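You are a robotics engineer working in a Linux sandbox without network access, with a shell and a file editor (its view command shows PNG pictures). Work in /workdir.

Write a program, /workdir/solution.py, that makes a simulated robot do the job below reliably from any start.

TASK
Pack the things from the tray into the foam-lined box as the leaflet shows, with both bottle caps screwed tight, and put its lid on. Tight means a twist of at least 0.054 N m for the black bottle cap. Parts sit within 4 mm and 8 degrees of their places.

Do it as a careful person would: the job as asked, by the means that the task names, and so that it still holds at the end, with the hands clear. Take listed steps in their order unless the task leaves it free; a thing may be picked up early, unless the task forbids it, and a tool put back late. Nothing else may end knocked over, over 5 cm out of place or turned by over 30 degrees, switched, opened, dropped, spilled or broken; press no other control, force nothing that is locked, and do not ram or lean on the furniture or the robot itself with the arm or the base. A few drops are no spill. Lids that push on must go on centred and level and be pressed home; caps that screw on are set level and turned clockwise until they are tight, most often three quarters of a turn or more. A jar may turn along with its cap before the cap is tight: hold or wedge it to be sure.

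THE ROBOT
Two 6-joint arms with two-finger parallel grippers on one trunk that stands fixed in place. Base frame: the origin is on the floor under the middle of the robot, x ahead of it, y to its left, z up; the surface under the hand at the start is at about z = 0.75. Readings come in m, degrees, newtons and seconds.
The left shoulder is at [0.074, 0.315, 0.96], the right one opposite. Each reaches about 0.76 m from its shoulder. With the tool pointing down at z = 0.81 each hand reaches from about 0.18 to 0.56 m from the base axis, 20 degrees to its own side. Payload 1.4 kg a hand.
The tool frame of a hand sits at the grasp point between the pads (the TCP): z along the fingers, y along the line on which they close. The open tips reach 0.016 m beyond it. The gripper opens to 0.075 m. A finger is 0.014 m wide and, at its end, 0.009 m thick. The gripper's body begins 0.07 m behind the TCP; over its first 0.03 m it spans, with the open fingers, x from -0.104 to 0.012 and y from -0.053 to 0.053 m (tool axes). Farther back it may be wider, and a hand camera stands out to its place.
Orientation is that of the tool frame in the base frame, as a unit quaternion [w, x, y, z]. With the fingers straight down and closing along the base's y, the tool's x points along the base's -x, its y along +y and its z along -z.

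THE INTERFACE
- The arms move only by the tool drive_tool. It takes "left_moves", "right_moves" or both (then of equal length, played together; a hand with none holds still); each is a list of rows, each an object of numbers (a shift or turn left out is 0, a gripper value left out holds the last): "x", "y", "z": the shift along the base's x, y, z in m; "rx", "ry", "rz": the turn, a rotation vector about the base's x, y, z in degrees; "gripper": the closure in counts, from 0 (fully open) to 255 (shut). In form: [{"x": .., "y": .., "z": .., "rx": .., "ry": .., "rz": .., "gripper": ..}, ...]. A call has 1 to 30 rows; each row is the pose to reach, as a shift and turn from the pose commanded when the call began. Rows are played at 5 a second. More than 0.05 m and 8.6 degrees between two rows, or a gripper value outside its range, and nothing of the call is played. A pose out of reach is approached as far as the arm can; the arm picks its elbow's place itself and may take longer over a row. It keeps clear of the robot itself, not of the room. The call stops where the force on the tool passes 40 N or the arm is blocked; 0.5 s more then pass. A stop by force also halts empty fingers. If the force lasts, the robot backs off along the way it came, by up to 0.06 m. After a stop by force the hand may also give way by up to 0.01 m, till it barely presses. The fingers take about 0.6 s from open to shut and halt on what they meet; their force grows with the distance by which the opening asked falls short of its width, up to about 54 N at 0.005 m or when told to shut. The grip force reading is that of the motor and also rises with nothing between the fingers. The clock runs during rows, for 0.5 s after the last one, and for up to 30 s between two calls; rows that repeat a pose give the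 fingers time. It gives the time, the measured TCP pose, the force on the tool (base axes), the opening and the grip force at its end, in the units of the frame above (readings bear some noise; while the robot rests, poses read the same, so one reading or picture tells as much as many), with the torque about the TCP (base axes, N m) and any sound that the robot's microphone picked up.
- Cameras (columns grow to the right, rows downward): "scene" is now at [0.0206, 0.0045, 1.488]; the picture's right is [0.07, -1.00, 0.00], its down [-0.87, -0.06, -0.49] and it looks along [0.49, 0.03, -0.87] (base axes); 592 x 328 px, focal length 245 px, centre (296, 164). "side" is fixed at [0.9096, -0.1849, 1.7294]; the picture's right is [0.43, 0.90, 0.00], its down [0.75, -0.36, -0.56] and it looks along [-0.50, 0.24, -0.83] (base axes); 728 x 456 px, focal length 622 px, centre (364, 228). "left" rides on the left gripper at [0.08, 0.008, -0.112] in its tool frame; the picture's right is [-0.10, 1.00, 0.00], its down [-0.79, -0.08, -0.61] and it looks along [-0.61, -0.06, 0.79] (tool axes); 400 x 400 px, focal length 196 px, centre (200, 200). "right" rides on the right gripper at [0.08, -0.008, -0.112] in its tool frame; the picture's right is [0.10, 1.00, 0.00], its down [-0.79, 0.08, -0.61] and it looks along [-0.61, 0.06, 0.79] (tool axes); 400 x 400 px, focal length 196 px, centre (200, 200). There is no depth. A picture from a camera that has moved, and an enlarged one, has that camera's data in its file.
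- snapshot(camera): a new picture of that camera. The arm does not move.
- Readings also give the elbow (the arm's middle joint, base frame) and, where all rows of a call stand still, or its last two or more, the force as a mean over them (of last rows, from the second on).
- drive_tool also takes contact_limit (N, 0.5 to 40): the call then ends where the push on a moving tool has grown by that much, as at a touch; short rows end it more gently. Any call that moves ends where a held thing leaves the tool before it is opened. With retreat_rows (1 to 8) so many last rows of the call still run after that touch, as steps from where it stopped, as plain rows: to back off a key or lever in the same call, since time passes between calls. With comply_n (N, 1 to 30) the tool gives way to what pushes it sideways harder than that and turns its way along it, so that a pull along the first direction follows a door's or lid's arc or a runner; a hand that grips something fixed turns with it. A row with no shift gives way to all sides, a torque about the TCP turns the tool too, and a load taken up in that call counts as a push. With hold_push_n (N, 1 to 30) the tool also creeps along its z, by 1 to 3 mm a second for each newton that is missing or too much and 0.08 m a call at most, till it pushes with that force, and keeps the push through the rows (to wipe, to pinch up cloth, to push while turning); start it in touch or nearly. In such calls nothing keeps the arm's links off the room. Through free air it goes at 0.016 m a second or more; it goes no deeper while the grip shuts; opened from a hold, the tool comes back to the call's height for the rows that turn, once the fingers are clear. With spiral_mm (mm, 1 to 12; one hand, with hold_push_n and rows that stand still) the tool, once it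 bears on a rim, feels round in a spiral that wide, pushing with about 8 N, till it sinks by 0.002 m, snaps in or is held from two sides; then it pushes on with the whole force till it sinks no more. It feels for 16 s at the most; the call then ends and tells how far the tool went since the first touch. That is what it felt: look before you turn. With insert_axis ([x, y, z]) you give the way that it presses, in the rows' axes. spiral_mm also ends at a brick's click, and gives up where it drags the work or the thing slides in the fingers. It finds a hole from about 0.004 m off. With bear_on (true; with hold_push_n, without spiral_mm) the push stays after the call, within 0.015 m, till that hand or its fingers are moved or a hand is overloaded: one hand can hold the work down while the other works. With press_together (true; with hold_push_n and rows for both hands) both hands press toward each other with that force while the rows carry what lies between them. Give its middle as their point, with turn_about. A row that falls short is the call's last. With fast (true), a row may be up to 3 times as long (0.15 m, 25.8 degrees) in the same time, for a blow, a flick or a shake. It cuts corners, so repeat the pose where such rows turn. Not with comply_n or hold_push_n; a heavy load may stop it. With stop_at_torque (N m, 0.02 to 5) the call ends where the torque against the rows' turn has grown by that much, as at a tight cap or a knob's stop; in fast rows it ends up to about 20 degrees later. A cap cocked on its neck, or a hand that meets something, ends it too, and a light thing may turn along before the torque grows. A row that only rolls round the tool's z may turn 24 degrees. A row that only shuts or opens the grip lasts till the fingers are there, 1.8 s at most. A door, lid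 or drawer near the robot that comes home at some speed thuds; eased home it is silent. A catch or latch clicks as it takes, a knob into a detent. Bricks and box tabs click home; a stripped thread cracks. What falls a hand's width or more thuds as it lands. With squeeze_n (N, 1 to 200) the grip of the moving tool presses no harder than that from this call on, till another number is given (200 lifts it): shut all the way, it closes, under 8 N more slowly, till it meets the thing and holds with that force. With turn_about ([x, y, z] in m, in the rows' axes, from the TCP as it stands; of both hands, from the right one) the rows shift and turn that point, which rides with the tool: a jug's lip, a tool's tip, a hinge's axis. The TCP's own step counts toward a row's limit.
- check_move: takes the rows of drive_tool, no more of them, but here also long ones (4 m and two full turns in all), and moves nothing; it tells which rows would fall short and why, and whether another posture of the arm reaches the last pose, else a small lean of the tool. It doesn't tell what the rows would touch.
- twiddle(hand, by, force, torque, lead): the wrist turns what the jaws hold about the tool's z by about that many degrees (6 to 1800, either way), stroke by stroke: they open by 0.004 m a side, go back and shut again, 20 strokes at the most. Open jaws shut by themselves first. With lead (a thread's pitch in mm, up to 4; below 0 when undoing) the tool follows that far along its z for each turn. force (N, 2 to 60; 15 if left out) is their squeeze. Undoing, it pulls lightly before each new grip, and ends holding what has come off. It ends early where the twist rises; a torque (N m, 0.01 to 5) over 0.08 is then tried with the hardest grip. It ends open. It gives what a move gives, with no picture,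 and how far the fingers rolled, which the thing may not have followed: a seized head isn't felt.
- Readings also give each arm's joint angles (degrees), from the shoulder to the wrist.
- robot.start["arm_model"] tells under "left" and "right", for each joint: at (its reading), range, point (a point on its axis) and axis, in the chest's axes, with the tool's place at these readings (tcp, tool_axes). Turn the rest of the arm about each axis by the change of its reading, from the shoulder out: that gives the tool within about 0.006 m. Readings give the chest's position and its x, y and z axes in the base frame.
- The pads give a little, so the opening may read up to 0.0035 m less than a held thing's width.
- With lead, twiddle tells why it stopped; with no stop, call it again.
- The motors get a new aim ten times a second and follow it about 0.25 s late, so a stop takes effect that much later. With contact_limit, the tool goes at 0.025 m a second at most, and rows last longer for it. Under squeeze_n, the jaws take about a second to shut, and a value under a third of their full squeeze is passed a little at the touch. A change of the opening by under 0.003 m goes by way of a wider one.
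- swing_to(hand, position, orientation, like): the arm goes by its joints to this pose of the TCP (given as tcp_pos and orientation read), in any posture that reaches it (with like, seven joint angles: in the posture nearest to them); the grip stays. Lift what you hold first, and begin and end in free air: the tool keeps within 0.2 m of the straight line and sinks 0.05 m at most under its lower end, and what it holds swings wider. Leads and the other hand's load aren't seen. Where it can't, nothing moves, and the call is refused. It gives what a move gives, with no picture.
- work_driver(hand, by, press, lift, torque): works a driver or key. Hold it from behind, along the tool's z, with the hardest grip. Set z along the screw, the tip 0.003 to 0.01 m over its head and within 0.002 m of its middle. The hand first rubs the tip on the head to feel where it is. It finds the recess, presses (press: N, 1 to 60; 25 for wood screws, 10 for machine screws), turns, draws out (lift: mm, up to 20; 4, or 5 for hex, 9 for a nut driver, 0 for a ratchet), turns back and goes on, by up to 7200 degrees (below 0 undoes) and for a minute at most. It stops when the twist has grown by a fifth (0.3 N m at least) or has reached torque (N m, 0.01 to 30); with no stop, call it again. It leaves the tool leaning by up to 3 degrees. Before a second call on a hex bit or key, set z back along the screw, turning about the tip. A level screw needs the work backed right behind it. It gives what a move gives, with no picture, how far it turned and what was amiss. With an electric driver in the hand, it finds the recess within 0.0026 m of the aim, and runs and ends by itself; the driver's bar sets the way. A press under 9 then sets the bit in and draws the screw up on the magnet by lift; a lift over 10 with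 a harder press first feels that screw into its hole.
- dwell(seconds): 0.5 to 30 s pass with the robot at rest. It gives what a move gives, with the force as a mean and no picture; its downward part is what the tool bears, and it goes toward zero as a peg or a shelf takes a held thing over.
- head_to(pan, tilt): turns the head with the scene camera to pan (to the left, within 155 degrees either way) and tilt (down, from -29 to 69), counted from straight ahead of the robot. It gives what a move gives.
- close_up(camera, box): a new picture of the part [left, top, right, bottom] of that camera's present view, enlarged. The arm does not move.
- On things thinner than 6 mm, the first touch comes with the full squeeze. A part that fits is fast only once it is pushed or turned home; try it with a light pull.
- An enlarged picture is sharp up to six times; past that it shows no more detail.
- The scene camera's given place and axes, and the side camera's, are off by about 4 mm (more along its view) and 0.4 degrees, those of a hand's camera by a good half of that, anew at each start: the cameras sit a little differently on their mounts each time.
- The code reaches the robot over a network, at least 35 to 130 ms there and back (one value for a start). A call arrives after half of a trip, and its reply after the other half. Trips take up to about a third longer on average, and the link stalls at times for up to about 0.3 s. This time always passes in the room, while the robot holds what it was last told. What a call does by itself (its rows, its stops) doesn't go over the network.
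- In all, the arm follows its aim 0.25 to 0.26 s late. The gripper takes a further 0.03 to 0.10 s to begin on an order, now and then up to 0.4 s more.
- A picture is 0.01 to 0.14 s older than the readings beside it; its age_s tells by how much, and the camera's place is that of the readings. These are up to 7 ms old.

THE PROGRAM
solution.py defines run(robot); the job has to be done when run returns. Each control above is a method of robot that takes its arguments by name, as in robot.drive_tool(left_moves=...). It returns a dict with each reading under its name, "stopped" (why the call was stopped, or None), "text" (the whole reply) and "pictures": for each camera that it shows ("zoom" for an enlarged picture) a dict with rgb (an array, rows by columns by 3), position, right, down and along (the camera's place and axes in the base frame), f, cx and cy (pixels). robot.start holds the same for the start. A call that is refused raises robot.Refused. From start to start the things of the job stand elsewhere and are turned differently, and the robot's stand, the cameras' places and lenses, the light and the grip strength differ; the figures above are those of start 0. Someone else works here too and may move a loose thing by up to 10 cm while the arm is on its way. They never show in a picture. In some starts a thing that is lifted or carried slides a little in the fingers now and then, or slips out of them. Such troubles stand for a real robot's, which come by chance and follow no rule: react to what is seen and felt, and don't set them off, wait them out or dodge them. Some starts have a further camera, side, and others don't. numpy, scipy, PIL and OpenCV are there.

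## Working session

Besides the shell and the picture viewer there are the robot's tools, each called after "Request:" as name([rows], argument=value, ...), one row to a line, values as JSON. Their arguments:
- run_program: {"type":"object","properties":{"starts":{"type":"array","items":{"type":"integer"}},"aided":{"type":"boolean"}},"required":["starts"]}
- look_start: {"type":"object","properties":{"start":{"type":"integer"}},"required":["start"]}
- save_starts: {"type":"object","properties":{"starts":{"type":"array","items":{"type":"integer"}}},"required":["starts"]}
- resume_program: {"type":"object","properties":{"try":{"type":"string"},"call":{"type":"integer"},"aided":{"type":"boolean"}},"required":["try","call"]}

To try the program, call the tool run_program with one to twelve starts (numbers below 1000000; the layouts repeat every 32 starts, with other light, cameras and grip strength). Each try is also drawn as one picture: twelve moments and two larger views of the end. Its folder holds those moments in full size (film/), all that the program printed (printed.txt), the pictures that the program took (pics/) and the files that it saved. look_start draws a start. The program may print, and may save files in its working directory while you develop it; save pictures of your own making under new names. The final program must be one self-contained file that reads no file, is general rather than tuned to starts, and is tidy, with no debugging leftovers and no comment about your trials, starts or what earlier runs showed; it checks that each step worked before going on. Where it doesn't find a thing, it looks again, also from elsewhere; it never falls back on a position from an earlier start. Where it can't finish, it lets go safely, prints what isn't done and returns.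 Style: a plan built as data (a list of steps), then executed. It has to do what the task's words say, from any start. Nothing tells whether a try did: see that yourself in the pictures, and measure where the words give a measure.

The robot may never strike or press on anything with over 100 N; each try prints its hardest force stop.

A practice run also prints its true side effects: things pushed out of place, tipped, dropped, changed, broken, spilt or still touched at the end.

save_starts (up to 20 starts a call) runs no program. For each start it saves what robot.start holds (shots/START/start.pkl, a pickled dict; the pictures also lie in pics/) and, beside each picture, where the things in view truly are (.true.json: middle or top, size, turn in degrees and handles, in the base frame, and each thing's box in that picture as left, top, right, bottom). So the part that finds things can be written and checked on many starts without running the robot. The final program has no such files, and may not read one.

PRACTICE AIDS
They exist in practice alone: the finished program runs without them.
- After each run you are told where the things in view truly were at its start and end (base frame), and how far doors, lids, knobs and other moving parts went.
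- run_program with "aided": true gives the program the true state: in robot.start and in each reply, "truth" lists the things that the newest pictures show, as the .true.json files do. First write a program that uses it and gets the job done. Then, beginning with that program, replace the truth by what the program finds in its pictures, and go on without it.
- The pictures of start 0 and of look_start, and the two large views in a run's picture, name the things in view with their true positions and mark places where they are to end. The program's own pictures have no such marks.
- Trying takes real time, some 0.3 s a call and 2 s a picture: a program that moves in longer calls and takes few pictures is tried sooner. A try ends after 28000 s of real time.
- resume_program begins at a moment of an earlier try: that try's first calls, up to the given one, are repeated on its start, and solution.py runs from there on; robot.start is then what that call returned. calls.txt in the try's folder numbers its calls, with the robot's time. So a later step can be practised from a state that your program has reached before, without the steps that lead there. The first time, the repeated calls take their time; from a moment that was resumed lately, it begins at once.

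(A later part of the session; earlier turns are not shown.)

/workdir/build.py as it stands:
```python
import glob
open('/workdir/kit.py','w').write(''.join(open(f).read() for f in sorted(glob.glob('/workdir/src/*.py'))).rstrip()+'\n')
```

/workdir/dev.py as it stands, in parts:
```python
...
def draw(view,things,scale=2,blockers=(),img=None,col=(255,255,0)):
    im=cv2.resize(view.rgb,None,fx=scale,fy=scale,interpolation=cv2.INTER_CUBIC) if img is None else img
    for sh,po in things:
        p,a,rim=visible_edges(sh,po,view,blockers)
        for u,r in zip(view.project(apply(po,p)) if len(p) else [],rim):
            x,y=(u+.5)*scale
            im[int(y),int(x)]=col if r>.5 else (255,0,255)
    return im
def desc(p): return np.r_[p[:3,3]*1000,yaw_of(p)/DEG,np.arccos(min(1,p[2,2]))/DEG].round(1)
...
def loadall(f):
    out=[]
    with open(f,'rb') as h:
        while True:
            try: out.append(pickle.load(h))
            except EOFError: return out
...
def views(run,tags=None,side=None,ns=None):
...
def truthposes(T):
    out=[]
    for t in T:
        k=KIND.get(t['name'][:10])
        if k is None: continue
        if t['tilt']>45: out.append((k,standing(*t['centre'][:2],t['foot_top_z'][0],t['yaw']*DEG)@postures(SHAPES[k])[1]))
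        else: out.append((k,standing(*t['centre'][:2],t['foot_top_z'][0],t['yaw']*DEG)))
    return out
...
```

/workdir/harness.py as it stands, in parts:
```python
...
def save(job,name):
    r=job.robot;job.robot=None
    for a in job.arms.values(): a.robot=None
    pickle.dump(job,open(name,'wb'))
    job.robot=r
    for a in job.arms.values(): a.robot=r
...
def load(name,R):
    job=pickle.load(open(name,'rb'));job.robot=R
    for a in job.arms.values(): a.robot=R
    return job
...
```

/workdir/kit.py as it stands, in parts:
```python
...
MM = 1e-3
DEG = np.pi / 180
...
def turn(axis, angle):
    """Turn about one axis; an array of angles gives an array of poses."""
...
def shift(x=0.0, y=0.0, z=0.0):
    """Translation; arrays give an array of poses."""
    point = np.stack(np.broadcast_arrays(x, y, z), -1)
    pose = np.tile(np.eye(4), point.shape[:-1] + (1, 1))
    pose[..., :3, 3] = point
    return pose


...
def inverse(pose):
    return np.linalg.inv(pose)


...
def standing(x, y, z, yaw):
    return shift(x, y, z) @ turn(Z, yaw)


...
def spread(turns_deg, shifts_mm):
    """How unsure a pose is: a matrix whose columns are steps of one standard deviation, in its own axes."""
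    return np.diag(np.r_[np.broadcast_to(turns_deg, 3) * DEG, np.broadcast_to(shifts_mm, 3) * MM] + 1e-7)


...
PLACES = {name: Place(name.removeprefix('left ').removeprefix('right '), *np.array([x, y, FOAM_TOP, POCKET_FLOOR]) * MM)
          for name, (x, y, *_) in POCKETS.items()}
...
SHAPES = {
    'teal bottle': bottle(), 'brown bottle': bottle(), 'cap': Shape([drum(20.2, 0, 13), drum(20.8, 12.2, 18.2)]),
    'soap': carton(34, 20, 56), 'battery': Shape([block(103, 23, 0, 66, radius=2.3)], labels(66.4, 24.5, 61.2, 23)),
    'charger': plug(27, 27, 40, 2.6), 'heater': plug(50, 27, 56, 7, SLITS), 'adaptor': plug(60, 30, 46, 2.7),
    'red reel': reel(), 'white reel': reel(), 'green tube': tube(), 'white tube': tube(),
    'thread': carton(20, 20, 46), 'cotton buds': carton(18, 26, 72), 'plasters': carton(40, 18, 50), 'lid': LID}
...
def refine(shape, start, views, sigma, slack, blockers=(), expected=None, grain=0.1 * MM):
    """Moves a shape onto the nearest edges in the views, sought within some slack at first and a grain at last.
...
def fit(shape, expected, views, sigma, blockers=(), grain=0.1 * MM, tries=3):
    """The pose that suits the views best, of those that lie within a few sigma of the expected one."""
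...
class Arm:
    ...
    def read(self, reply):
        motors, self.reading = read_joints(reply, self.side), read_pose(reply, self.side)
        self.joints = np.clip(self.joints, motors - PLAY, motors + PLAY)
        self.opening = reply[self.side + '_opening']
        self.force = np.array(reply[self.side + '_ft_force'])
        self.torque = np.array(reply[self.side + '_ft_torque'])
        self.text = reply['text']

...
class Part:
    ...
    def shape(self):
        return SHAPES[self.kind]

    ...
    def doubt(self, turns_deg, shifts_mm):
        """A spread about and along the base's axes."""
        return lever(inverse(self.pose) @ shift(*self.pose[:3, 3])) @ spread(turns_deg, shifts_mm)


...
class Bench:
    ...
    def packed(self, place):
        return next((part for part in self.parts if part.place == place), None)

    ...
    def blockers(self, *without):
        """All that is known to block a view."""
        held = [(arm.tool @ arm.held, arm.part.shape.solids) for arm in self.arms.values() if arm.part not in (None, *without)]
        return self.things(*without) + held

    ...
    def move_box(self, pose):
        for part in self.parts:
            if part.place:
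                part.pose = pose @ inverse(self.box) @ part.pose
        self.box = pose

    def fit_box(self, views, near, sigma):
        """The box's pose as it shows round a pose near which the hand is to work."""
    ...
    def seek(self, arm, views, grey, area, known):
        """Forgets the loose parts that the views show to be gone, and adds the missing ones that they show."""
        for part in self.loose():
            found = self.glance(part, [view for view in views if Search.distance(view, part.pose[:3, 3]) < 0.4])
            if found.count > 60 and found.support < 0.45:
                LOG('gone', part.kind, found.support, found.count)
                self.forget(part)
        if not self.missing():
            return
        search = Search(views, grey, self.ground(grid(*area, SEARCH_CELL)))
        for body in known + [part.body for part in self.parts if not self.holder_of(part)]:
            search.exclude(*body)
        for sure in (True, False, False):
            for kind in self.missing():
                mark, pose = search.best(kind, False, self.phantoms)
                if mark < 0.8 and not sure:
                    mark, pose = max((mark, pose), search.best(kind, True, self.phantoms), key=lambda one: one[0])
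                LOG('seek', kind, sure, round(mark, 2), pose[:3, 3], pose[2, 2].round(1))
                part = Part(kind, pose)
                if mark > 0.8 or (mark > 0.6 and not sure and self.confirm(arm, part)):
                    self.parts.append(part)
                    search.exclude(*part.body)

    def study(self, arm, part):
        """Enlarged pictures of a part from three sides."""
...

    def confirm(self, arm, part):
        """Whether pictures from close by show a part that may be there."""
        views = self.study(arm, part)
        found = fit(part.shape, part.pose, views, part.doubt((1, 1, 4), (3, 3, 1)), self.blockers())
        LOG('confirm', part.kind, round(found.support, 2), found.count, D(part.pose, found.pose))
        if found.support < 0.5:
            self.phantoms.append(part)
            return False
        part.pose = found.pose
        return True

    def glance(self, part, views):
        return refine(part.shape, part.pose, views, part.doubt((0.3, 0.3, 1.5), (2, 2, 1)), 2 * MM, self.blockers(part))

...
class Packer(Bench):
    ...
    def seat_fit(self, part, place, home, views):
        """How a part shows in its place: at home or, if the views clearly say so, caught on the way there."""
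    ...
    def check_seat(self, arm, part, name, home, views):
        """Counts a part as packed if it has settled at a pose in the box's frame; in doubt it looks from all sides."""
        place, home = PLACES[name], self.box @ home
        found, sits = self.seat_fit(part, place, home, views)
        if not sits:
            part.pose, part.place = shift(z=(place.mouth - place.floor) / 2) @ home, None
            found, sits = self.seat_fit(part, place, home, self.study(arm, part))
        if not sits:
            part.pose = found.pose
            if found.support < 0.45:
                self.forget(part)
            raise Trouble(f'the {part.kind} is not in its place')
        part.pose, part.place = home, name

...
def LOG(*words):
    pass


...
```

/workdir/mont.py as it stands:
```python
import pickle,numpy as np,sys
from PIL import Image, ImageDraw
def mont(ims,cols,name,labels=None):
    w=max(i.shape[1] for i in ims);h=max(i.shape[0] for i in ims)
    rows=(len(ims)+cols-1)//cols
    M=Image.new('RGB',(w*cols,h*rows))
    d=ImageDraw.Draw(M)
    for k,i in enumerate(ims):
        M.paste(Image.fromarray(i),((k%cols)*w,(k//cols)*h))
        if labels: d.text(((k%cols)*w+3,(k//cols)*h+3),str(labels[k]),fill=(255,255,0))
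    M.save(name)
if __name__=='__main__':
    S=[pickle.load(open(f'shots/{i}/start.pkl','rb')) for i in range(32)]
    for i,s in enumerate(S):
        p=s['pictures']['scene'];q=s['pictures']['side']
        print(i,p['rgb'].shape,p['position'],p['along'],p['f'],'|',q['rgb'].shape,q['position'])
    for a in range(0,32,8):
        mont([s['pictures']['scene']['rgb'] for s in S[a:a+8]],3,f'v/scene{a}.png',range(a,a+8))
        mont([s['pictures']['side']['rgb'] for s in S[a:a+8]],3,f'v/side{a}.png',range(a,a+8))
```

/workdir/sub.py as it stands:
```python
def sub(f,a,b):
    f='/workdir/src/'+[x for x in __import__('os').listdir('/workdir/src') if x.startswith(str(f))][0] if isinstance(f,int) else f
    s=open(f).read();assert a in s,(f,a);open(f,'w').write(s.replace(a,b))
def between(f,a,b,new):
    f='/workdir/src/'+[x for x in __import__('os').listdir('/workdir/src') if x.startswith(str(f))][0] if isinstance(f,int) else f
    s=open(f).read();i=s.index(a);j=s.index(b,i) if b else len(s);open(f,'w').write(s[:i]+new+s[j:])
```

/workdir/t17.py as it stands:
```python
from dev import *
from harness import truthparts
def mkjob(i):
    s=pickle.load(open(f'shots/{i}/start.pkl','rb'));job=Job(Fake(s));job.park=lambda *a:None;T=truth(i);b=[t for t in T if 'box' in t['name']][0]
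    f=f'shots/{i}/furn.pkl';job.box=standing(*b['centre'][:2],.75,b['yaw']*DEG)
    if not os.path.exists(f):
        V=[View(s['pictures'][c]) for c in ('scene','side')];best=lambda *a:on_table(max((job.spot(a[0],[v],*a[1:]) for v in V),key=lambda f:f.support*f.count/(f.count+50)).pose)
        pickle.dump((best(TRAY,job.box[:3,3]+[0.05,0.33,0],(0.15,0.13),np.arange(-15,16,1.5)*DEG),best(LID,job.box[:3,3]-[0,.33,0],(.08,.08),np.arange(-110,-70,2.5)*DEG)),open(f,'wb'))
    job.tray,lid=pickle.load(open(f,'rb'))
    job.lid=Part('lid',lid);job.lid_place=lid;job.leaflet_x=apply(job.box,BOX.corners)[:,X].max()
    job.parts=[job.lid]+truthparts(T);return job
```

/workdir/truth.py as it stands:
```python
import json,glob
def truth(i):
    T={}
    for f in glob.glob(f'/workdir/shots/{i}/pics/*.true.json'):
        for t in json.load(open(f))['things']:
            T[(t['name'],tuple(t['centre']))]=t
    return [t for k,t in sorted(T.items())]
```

```bash
cd /workdir; python - <<'E'
from dev import *
V=views('031_start110',ns=set(range(84,91)))
p=standing(.513,.279,.755,0)
T=[t for t in truth(110%32) if 'white mat' in t['name']][0];print(T)
p=standing(.5136,.2787,.755,T['yaw']*DEG)
f=fit(SHAPES['heater'],p,V,spread((1,1,4),(3,3,1)));print(f.support,desc(f.pose),[(v.n,v.rgb.shape) for v in V])
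ims=[]
for v in V:
    k=530/v.rgb.shape[0];ims.append(np.vstack([cv2.resize(v.rgb,(530,530),interpolation=cv2.INTER_CUBIC),cv2.resize(draw(v,[(SHAPES['heater'],f.pose)],1),(530,530),interpolation=cv2.INTER_CUBIC)]))
Image.fromarray(np.hstack(ims)).save('v/a.png')
E
```

```text
{'name': 'white mat heater', 'centre': [0.509, 0.285, 0.79], 'size': [0.05, 0.027, 0.072], 'yaw': -8.0, 'tilt': 0, 'foot_top_z': [0.754, 0.826]}
0.49329346809561014 [513.3 279.1 754.4  -8.    0.1] [(85, (400, 400, 3)), (87, (400, 400, 3)), (90, (400, 400, 3))]
```

View /workdir/v/a.png

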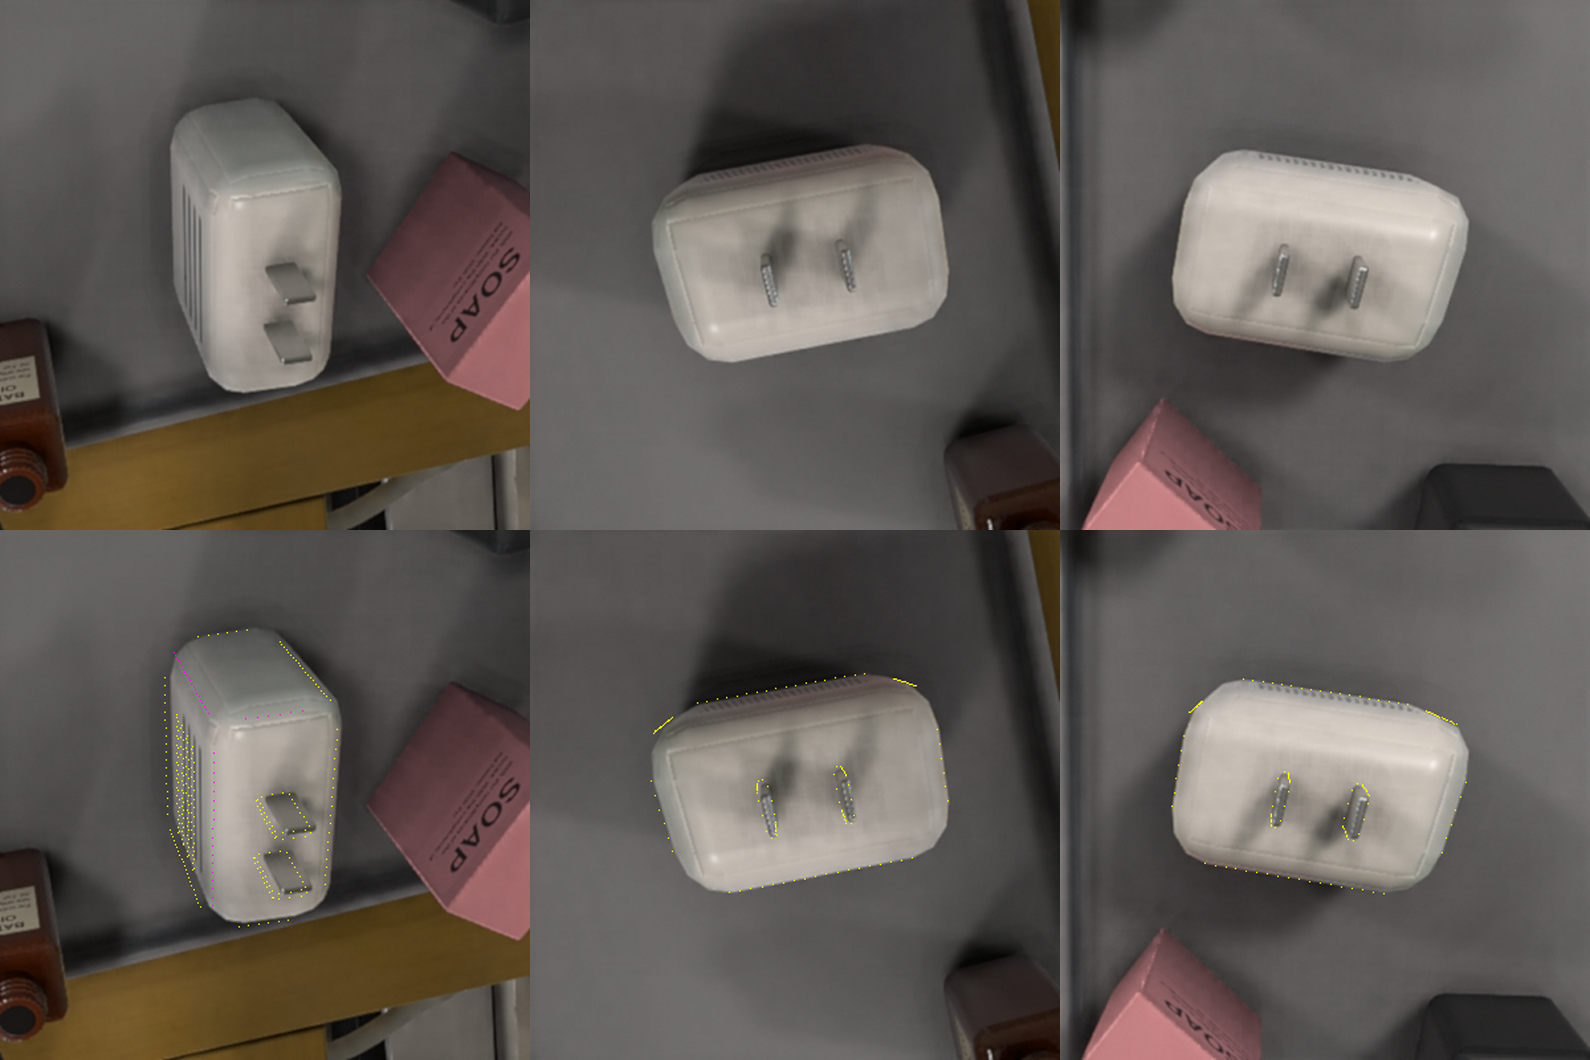

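```bash
cd /workdir; cat > t72.py <<'E'
from dev import *
import re
for d in sorted(os.listdir('runs')):
    if d[:3] not in sys.argv[1:] or not os.path.exists(f'runs/{d}/log.txt'): continue
    L=open(f'runs/{d}/log.txt').read().split('\n');T=truthposes(truth(int(d.split('start')[1])%32))
    for i,l in enumerate(L):
        if 'confirm' in l and 'seek' in L[i-1]:
            n=int(l[1:].split()[0]);n0=int(L[i-1][1:].split()[0])
            m=re.search(r'seek (.*) False ([\d.]+) \[(.*)\] (\S+)',L[i-1]);kind=m[1];p=np.array(m[3].split(),float);up=float(m[4])>.5
            V=views(d,ns=set(range(n0+1,n+1)));sh=SHAPES[kind]
            if not V: continue
            G=[shift(*p)@turn(Z,a*DEG)@(np.eye(4) if up else q) for a in range(0,180 if up else 360,12) for q in ([0] if up else [turn(X,np.pi/2),turn(Y,np.pi/2)])]
            f=max((refine(sh,g,V,Part(kind,g).doubt((1,1,4),(3,3,1)),2*MM) for g in G),key=lambda f:f.support)
            part=Part(kind,f.pose);f=fit(sh,f.pose,V,part.doubt((1,1,4),(3,3,1)));part.pose=f.pose
            each=[fit(sh,f.pose,[v],part.doubt((.5,.5,1.5),(1.5,1.5,1))) for v in V]
            dist=min([np.linalg.norm(q[:2,3]-p[:2]) for k,q in T if k==kind] or [9])
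            print(d,n,kind,'up' if up else 'ly','mark',m[2],'logged',l.split(kind)[1].split()[0],'joint %.2f'%f.support,'each',[round(float(e.support),2) for e in each],'mean %.2f'%np.average([e.support for e in each],weights=[e.count+1e-6 for e in each]),'dist %.0f'%(dist*1e3),flush=True)
E
python t72.py 029 > o1.txt 2>&1 & python t72.py 031 028 027 026 > o2.txt 2>&1; wait; cat o1.txt o2.txt
```

```text
029_start103 90 teal bottle up mark 0.7 logged 0.45 joint 0.46 each [0.68, 0.78, 0.72] mean 0.73 dist 9
029_start103 97 red reel up mark 0.74 logged 0.5 joint 0.48 each [0.5, 0.8, 0.86] mean 0.72 dist 9
029_start103 104 soap up mark 0.78 logged 0.38 joint 0.48 each [0.84, 0.71, 0.88] mean 0.81 dist 12
029_start103 111 thread up mark 0.74 logged 0.45 joint 0.46 each [0.85, 0.69, 0.79] mean 0.78 dist 9
029_start103 118 brown bottle up mark 0.74 logged 0.68 joint 0.61 each [0.71, 0.78, 0.77] mean 0.75 dist 8
029_start103 125 white tube up mark 0.78 logged 0.47 joint 0.45 each [0.2, 0.58, 0.68] mean 0.51 dist 11
029_start103 132 soap ly mark 0.64 logged 0.2 joint 0.17 each [0.21, 0.06, 0.27] mean 0.19 dist 10
029_start103 139 thread ly mark 0.65 logged 0.23 joint 0.31 each [0.35, 0.48, 0.24] mean 0.36 dist 200
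029_start103 146 white tube ly mark 0.76 logged 0.3 joint 0.29 each [0.25, 0.36, 0.33] mean 0.31 dist 416
029_start103 173 soap ly mark 0.65 logged 0.36 joint 0.26 each [0.44, 0.15, 0.2] mean 0.28 dist 222
029_start103 179 thread ly mark 0.63 logged 0.23 joint 0.24 each [0.31, 0.22, 0.24] mean 0.24 dist 580
029_start103 186 white tube ly mark 0.76 logged 0.34 joint 0.30 each [0.36, 0.29, 0.45] mean 0.37 dist 130
029_start103 193 soap ly mark 0.64 logged 0.35 joint 0.37 each [0.53, 0.29, 0.49] mean 0.45 dist 220
029_start103 199 thread ly mark 0.61 logged 0.3 joint 0.31 each [0.48, 0.22, 0.25] mean 0.32 dist 621
029_start103 208 white tube ly mark 0.76 logged 0.38 joint 0.36 each [0.36, 0.5, 0.61] mean 0.49 dist 178
029_start103 234 white tube up mark 0.61 logged 0.32 joint 0.25 each [0.22, 0.3, 0.23] mean 0.25 dist 390
029_start103 241 white tube ly mark 0.6 logged 0.37 joint 0.33 each [0.41, 0.44, 0.38] mean 0.41 dist 434
029_start103 310 battery up mark 0.71 logged 0.71 joint 0.68 each [0.83, 0.74, 0.91] mean 0.82 dist 16
029_start103 317 soap up mark 0.73 logged 0.35 joint 0.40 each [0.82, 0.76, 0.79] mean 0.79 dist 15
029_start103 324 white tube up mark 0.77 logged 0.49 joint 0.45 each [0.69, 0.56, 0.57] mean 0.60 dist 17
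029_start103 330 white tube up mark 0.71 logged 0.26 joint 0.23 each [0.32, 0.26, 0.27] mean 0.28 dist 360
029_start103 357 white tube ly mark 0.74 logged 0.21 joint 0.25 each [0.49, 0.3, 0.09] mean 0.28 dist 200
029_start103 364 white tube ly mark 0.73 logged 0.25 joint 0.30 each [0.35, 0.36, 0.29] mean 0.33 dist 113
029_start103 390 white tube ly mark 0.62 logged 0.3 joint 0.30 each [0.44, 0.44, 0.38] mean 0.42 dist 433
029_start103 397 white tube up mark 0.62 logged 0.28 joint 0.24 each [0.12, 0.32, 0.37] mean 0.28 dist 371
029_start103 741 battery up mark 0.79 logged 0.64 joint 0.68 each [0.84, 0.72, 0.91] mean 0.82 dist 17
029_start103 748 soap up mark 0.78 logged 0.36 joint 0.44 each [0.83, 0.64, 0.81] mean 0.77 dist 15
029_start103 775 soap ly mark 0.63 logged 0.32 joint 0.28 each [0.34, 0.31, 0.25] mean 0.30 dist 294
029_start103 888 thread up mark 0.73 logged 0.5 joint 0.50 each [0.71, 0.76, 0.67] mean 0.71 dist 14
029_start103 895 cap up mark 0.67 logged 0.69 joint 0.71 each [0.84, 0.87, 0.84] mean 0.85 dist 9000
029_start104 87 cap up mark 0.78 logged 0.17 joint 0.17 each [0.14, 0.28, 0.29] mean 0.23 dist 9000
031_start109 88 brown bottle up mark 0.76 logged 0.63 joint 0.62 each [0.65, 0.72, 0.74] mean 0.71 dist 6
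031_start110 90 heater up mark 0.78 logged 0.48 joint 0.50 each [0.7, 0.57, 0.65] mean 0.66 dist 7
031_start110 97 heater ly mark 0.66 logged 0.17 joint 0.18 each [0.11, 0.53, 0.2] mean 0.19 dist 280
031_start112 855 green tube ly mark 0.61 logged 0.48 joint 0.34 each [0.33, 0.4, 0.34] mean 0.35 dist 585
031_start112 1070 green tube ly mark 0.6 logged 0.4 joint 0.32 each [0.36, 0.37, 0.3] mean 0.35 dist 209
```

```bash
cd /workdir; grep -h " seated " runs/031*/log.txt runs/029*/log.txt | awk '{for(i=1;i<=NF;i++) if($i ~ /^0\.[0-9]+$/){ if($i<0.66 || $(i+1)>$i+0.04) print; break}}' | cut -c1-170; grep -h " inspect " runs/031*/log.txt runs/029*/log.txt | awk '{for(i=1;i<=NF;i++) if($i ~ /^0\.[0-9]+$/){ if($i<0.7) print; break}}' | cut -c1-150
```

```text
[553 886s 66c]  seated green tube 0.7 0.77 70 [0.3 -0.3 -1.1 | -0.5 0.9 -0.5] [1.2 0.1 6.5 | 0.1 6.8 1.0]
[560 901s 67c]  seated green tube 0.64 0.64 250 [0.6 1.1 -1.8 | -0.3 0.3 0.2] [0.9 1.3 -0.7 | 0.1 -0.0 -0.0]
[268 468s 56c]  seated cap 0.65 0.71 57 [-0.4 0.1 -0.4 | 0.3 0.3 0.1] [0.1 -0.7 6.1 | 3.9 4.2 -0.1]
[671 1143s 124c]  seated green tube 0.66 0.74 68 [-0.6 0.7 -1.3 | 0.5 -1.6 -0.2] [-0.7 0.2 6.9 | -0.1 -6.4 0.2]
[678 1158s 125c]  seated green tube 0.5 0.52 273 [-1.3 0.6 -1.1 | 0.5 0.2 -1.2] [-1.5 0.5 -0.0 | 0.1 0.4 -0.8]
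[703 1190s 127c]  seated white tube 0.79 0.86 68 [-0.0 0.1 0.1 | 0.3 0.5 0.0] [0.9 -0.4 5.9 | 0.1 6.0 0.8]
[900 1512s 145c]  seated adaptor 0.64 0.66 602 [0.0 0.3 -3.4 | -0.2 -0.2 -2.1] [3.1 0.0 -0.9 | -0.7 -3.4 -1.2]
[915 1416s 104c]  seated white tube 0.83 0.89 68 [-0.1 -0.1 0.5 | 0.3 0.7 0.2] [1.0 -0.5 5.3 | 0.1 5.1 0.3]
[500 835s 67c]  seated red reel 0.8 0.85 107 [-0.3 -0.3 0.1 | -0.1 0.1 -0.3] [-2.0 -0.7 1.0 | -0.7 0.8 -0.5]
[557 915s 71c]  seated green tube 0.75 0.84 70 [-0.5 -0.9 -1.2 | -0.6 -1.1 0.7] [-1.1 0.0 6.1 | -0.2 -6.2 1.0]
[564 930s 72c]  seated green tube 0.59 0.61 329 [-1.5 0.8 -0.9 | -1.0 0.6 2.3] [-1.7 1.6 0.6 | 0.4 0.4 0.7]
[593 967s 74c]  seated white tube 0.8 0.9 67 [0.3 0.8 -0.8 | 0.7 0.8 0.5] [1.1 -0.1 6.3 | 0.3 5.5 1.1]
[600 983s 75c]  seated white tube 0.59 0.6 324 [0.8 -0.2 -1.3 | 0.4 0.4 0.1] [1.7 0.2 2.0 | 0.1 0.1 0.8]
[900 1512s 145c]  inspect red reel 0.68 543 [-0.1 -0.5 -0.2 | -0.4 -0.6 -0.9]
[900 1512s 145c]  inspect adaptor 0.65 626 [1.6 0.2 -1.2 | -0.4 -1.5 -1.5]
[900 1512s 146c]  inspect teal cap 0.64 217 [-0.4 -0.2 0.1 | -0.3 -0.1 0.0]
```

```bash
cd /workdir; cat > t73.py <<'E'
from dev import *
import re,kit
kit.LOG=lambda *w:print('   ',*w)
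for d in sorted(os.listdir('runs')):
    if d[:3] not in ('031','029') or not os.path.exists(f'runs/{d}/job10.pkl'): continue
    L=open(f'runs/{d}/log.txt').read().split('\n')
    for i,l in enumerate(L):
        if 'seated' in l and 'seated' in L[i-1] and 'tube' in l:
            n=int(l[1:].split()[0]);n0=int(L[i-1][1:].split()[0]);kind=re.search(r'seated (\w+ tube)',l)[1]
            job=pickle.load(open(f'runs/{d}/job10.pkl','rb'));V=views(d,ns=set(range(n0+1,n+1)))
            job.move_box([p for k,w,p in loadall(f'runs/{d}/fits.pkl') if w=='box' and k<=n0][-1])
            part=job.packed(kind);home=part.pose
            if kind=='green tube': job.parts.remove(job.packed('white tube'))
            print(d,l[:150])
            for v in V: v.pose=job.box@inverse(job.fit_box([v],home,spread(.4,2)))@v.pose
            job.seat_fit(part,PLACES[kind],home,V)
E
python t73.py
```

```text
031_start108 [560 901s 67c]  seated green tube 0.64 0.64 250 [0.6 1.1 -1.8 | -0.3 0.3 0.2] [0.9 1.3 -0.7 | 0.1 -0.0 -0.0]
     box 0.9 138 [0.1 0.4 -0.6 | -0.1 -0.1 0.1]
     box 0.91 71 [0.2 0.9 -0.2 | -0.0 -0.1 -0.0]
     box 0.9 70 [0.2 1.1 -0.4 | -0.0 -0.1 -0.0]
     seated green tube 0.68 0.69 259 [0.7 0.3 0.4 | 0.1 -0.0 -0.0] [0.8 0.1 0.4 | 0.0 -0.1 -0.0]
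031_start110 [678 1158s 125c]  seated green tube 0.5 0.52 273 [-1.3 0.6 -1.1 | 0.5 0.2 -1.2] [-1.5 0.5 -0.0 | 0.1 0.4 -0.8]
     box 0.88 85 [-1.3 0.4 -0.3 | -0.0 0.1 -0.1]
     box 0.86 57 [-0.8 0.1 -0.2 | -0.1 0.0 0.0]
     box 0.84 71 [-0.4 -0.1 -0.2 | -0.0 0.1 0.0]
     seated green tube 0.61 0.62 282 [-0.8 0.3 0.0 | 0.1 0.1 -0.7] [-0.7 0.7 0.1 | 0.4 0.1 -0.7]
031_start114 [564 930s 72c]  seated green tube 0.59 0.61 329 [-1.5 0.8 -0.9 | -1.0 0.6 2.3] [-1.7 1.6 0.6 | 0.4 0.4 0.7]
     box 0.94 123 [-0.7 1.0 0.7 | 0.0 0.1 -0.0]
     box 0.92 69 [-1.0 1.2 0.4 | 0.0 0.0 0.1]
     box 0.91 71 [-0.9 1.3 0.3 | 0.1 0.0 0.1]
     seated green tube 0.59 0.59 330 [-1.1 -0.0 -1.0 | -0.6 0.6 0.7] [-1.1 0.2 -0.0 | 0.1 0.7 0.8]
031_start114 [600 983s 75c]  seated white tube 0.59 0.6 324 [0.8 -0.2 -1.3 | 0.4 0.4 0.1] [1.7 0.2 2.0 | 0.1 0.1 0.8]
     box 0.95 72 [0.5 0.0 0.3 | 0.1 0.0 -0.0]
     box 0.94 49 [0.5 0.3 1.0 | 0.1 0.1 0.0]
     box 0.96 64 [1.1 -0.3 0.3 | 0.0 0.0 -0.0]
     seated white tube 0.62 0.59 325 [0.3 -0.1 -2.9 | 0.6 0.1 0.6] [0.7 -0.4 -0.7 | -0.0 -0.2 0.7]
```

```bash
cd /workdir; python - <<'E'
from sub import *
sub(70,"                if mark > 0.8 or (mark > 0.6 and not sure and self.confirm(arm, part)):","                if mark > 0.8 if sure else mark > 0.6 and self.confirm(arm, part):")
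between(70,"    def confirm(","    def glance",'''    def confirm(self, arm, part):
        """Whether pictures from close by, each judged by itself, show a part that may be there."""
        views = self.study(arm, part)
        part.pose = fit(part.shape, part.pose, views, part.doubt((1, 1, 4), (3, 3, 1)), self.blockers()).pose
        fits = [fit(part.shape, part.pose, [view], part.doubt((0.5, 0.5, 1.5), (1.5, 1.5, 1)), self.blockers()) for view in views]
        LOG('confirm', part.kind, [(round(float(found.support), 2), found.count) for found in fits], part.pose[:3, 3])
        if sum((found.support - 0.5) * found.count for found in fits) > 0:
            return True
        self.phantoms.append(part)
        return False

''')
sub(75,"""            found, sits = self.seat_fit(part, place, home, self.study(arm, part))
""","""            views = self.study(arm, part)
            for view in views:
                view.pose = self.box @ inverse(self.fit_box([view], home, spread(0.4, 2))) @ view.pose
            found, sits = self.seat_fit(part, place, home, views)
""")
E
python build.py; python t13.py $(seq 0 2 31) > o1.txt 2>&1 & python t13.py $(seq 1 2 31) > o2.txt 2>&1; wait; cat o1.txt o2.txt | sort -n | cut -c1-330
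```

```text
0 20s 17  tebo:L0. brbo:L15. soap:L31~/ batt:L15/ batt:L15~/ char:L0. adap:L15. heat:L30. rere:L30. whre:L30. grtu:L0. whtu:L15. thre:L30 thre:R0. plas:L15. cobu:L0. lid:R15.
1 16s 17  tebo:L0. brbo:L15. soap:L30. batt:L15/ batt:L30/ char:L30. adap:L15. heat:L15. rere:L30. whre:L45. grtu:L15. whtu:L15. thre:L0 thre:R0. plas:L15. cobu:L30. lid:R0.
2 34s 28  tebo:R30. brbo:L30/ soap:L0 soap:R30. batt:L36~ batt:L30/ batt:L33~ batt:R30/ char:L0 char:R30. adap:L30 adap:L15. heat:L61~ heat:R30. rere:L0 rere:R30. whre:L30 whre:L0 whre:R30. grtu:L10~ grtu:R30. whtu:L15. thre:L15 thre:R15 thre:R0. plas:L15. cobu:L45. lid:R0.
3 37s 25  brbo:R30. heat:L30* tebo:L25~ tebo:R0. soap:L18~ soap:R30. batt:L31~/ batt:L61~ batt:R30/ char:L30 char:R15. adap:L15. heat:L30. rere:L15 rere:R0. whre:L30 whre:R15. grtu:L61~ grtu:R0. whtu:L15. thre:L15 thre:R0. plas:L15. cobu:L45. lid:R0.
4 21s 21  tebo:L15. brbo:L15 brbo:L15. soap:L30/ batt:L31~ batt:L15/ batt:L61~ batt:L45/ char:L30. adap:L0. heat:L30 heat:L15. rere:R15. whre:L30. grtu:L30. whtu:L15. thre:L0 thre:R15. plas:L15. cobu:L30. lid:R0.
5 38s 24  tebo:L15 tebo:R0. brbo:L30. soap:L30 soap:R30. batt:L48~ batt:R30/ batt:L61~ batt:R30/ char:L15 char:R15. adap:L30 adap:R30. !!['heater'] rere:L0 rere:R15. whre:L31~ whre:R15. grtu:L45. whtu:L30. thre:L30 thre:R0. plas:L15. cobu:R45. lid:R0.
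6 26s 18  tebo:L15. brbo:L15. soap:L30/ batt:L0/ !!['right battery'] char:L15. adap:L0. heat:L15. rere:L30. whre:L46~ whre:R30. grtu:L15. whtu:L15. thre:L0 thre:R30 thre:R0. plas:L15. cobu:L15. lid:R0.
7 24s 20  tebo:L0. brbo:L15. soap:L30/ batt:L30/ batt:L18~ batt:L45/ char:L30. adap:L15. heat:L45 heat:L15. rere:L30. whre:L30. grtu:L15. whtu:L15. thre:L45 thre:R0. plas:L30 plas:L15. cobu:L45. lid:R0.
8 17s 19  tebo:L0. brbo:L15. soap:L30. batt:L30/ batt:L15/ char:L15. adap:L0. heat:L30 heat:L15. rere:L30. whre:L48~ whre:L30. grtu:L0. whtu:L15. thre:L45 thre:R0. plas:L15. cobu:L30. lid:R15.
9 21s 19  tebo:L0. brbo:L15. soap:L30. batt:L0/ batt:L45/ char:R15. adap:L0. heat:L46~ heat:L15. rere:L30. whre:L15 whre:L30. grtu:L30. whtu:R15. thre:L15 thre:R0. plas:L15. cobu:L30. lid:R0.
10 21s 18  tebo:L30/ brbo:L15. soap:L30/ batt:L30/ batt:L45/ char:L30. adap:L0. heat:L15. rere:L45. whre:L46~ whre:R15. grtu:L30. whtu:R0. thre:L0 thre:R0. plas:L15. cobu:R30. lid:R0.
11 29s 25  tebo:R30. brbo:R30/ soap:L45/ batt:L18~ batt:R30/ batt:L36~/ char:L30 char:R0. adap:L15 adap:R30. heat:L48~ heat:R30. rere:L15 rere:R15. whre:L30 whre:R30. grtu:L0 grtu:R0. whtu:R30. thre:L0 thre:R0. plas:R15. cobu:L15 cobu:R0. lid:R0.
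12 15s 17  tebo:L0. brbo:R0. soap:L30. batt:L0/ batt:L30/ char:L15. adap:L0. heat:L30. rere:L30. whre:L30. grtu:L15. whtu:R15. thre:L0 thre:R0. plas:L15. cobu:R15. lid:R0.
13 22s 20  tebo:L0. brbo:L15. soap:L30. batt:L10~/ batt:L61~ batt:L30/ char:L15. adap:L0. heat:L15. rere:L30. whre:L45 whre:R30. grtu:L15. whtu:L15. thre:L0 thre:R0. plas:L30 plas:L15. cobu:L15. lid:R0.
14 19s 18  tebo:L0. brbo:L15. soap:L30. batt:L0/ batt:L25~ batt:L15/ char:L0. adap:L15. heat:L15. rere:L15. whre:L30. grtu:L0. whtu:L15. thre:L15 thre:R0. plas:L15. cobu:L15. lid:R0.
15 19s 18  tebo:L30/ brbo:L30. soap:L30. batt:L0/ batt:L61~ batt:R0/ char:L15. adap:L0. heat:L15. rere:L30. whre:L30. grtu:L0. whtu:L18~/ thre:L15 thre:R15. plas:L15. cobu:L15. lid:R0.
16 22s 20  tebo:L15. brbo:L15. soap:L30. batt:L20~/ batt:L31~ batt:L15/ char:L0. adap:L45 adap:L0. heat:L30. rere:L15. whre:L60~ whre:L30. grtu:L15. whtu:L10~. thre:L60 thre:R0. plas:L15. cobu:L15. lid:R15.
17 16s 18  tebo:L0. brbo:L15. soap:L15. batt:L0/ batt:L30/ char:L15. adap:L15. heat:L30. rere:L30. whre:L30. grtu:L15. whtu:L15. thre:L0 thre:R15 thre:R0. plas:L15. cobu:L15. lid:R0.
18 14s 17  tebo:L0. brbo:L15. soap:L30. batt:L15/ batt:L30/ char:L15. adap:L0. heat:L15. rere:L30. whre:L45. grtu:L15. whtu:L15. thre:L0 thre:R15. plas:L15. cobu:L15. lid:R0.
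19 21s 19  tebo:L15. brbo:R30. soap:L30. batt:L30/ batt:L33~ batt:R30/ char:L30. adap:L30. heat:L15. rere:L45. whre:L46~ whre:R30. grtu:L30. whtu:L15. thre:L45 thre:R0. plas:L15. cobu:L30. lid:R0.
20 25s 22  tebo:L0. brbo:L15. soap:L30. batt:L48~ batt:L0/ batt:L48~ batt:L45/ char:L15. adap:L30 adap:L0. heat:L60 heat:L15. rere:L30. whre:L61~ whre:L30. grtu:L15. whtu:L15. thre:L45 thre:R0. plas:L15. cobu:L30. lid:R15.
21 15s 18  tebo:L0. brbo:L15 brbo:L15. soap:L30. batt:L0/ batt:L15/ char:L30. adap:L0. heat:L15. rere:L30. whre:L30. grtu:L0. whtu:L15. thre:L30 thre:R0. plas:L15. cobu:L0. lid:R0.
22 16s 17  tebo:L0. brbo:L15. soap:L0/ batt:L0/ batt:L15/ char:L0. adap:L0. heat:L15. rere:L30. whre:L30. grtu:L0. whtu:L15. thre:L45 thre:R0. plas:L15. cobu:L0. lid:R0.
23 18s 17  tebo:L0. brbo:L15. soap:L30. batt:L15/ batt:L30/ char:L15. adap:L0. heat:L15. rere:L30. whre:L45. grtu:L30. whtu:L15. thre:L15 thre:R15. plas:L15. cobu:L15. lid:R0.
24 19s 20  tebo:L15. brbo:L15. soap:L30. batt:L31~ batt:L0/ cobu:L30* batt:L41~ batt:L30/ char:L15. adap:L0. heat:L15. rere:L30. whre:L30. grtu:L0. whtu:L0. thre:L30 thre:R0. plas:L15. cobu:L15. lid:R30.
25 20s 19  tebo:L0. brbo:L15. soap:L30. batt:L30/ batt:L20~ batt:L30/ char:L30. adap:L0. heat:L15. rere:L30. whre:L30 whre:L30. grtu:L15. whtu:L0. thre:L0 thre:R15. plas:L15. cobu:L30. lid:R0.
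26 14s 17  tebo:L15. brbo:L15. soap:L30. batt:L0/ batt:L30/ char:L15. adap:L0. heat:L30. rere:L30. whre:L30. grtu:L15. whtu:R15. thre:L0 thre:R0. plas:L15. cobu:L30. lid:R0.
27 20s 18  tebo:L15. brbo:L15. soap:L30/ batt:L15/ batt:L31~ batt:R30/ char:L30. adap:L30. heat:L15. rere:L45. whre:L30. grtu:L30. whtu:L15. thre:L15 thre:R0. plas:L15. cobu:L45. lid:R0.
28 24s 20  tebo:L0. brbo:L15. soap:L30. batt:L25~/ batt:L25~/ char:L0. adap:L45 adap:L0. heat:L48~ heat:L15. rere:L15. whre:L30. grtu:L0. whtu:L15. thre:L30 thre:R0. plas:L0 plas:L15. cobu:L0. lid:R15.
29 36s 24  tebo:L30. brbo:L30/ soap:L15. batt:L25~ batt:R30/ batt:L61~ batt:L0/ char:L46~ char:L15. adap:L45. heat:L30. rere:L30 rere:L0. whre:L45 whre:L15. grtu:L30. whtu:L45/ thre:L0 thre:R30 thre:R15. plas:L0 plas:R30. cobu:L15. lid:R0.
30 33s 23  tebo:L30/ brbo:L15. soap:L30. batt:L36~ batt:L15/ batt:L64~ batt:L45/ char:L30. adap:L30 adap:L0. heat:L30 heat:L15. rere:L45. whre:L61~ whre:L30. grtu:L30. whtu:L15. thre:L0 thre:R30 thre:R0. plas:L15. cobu:L30. lid:R15.
31 17s 17  tebo:L15. brbo:L0~ brbo:L15. soap:L30. batt:L15/ batt:L45/ char:L30. adap:L0. heat:L15. rere:L45. whre:L30. grtu:L15. whtu:L15. thre:R0. plas:L15. cobu:L30. lid:R0.
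```

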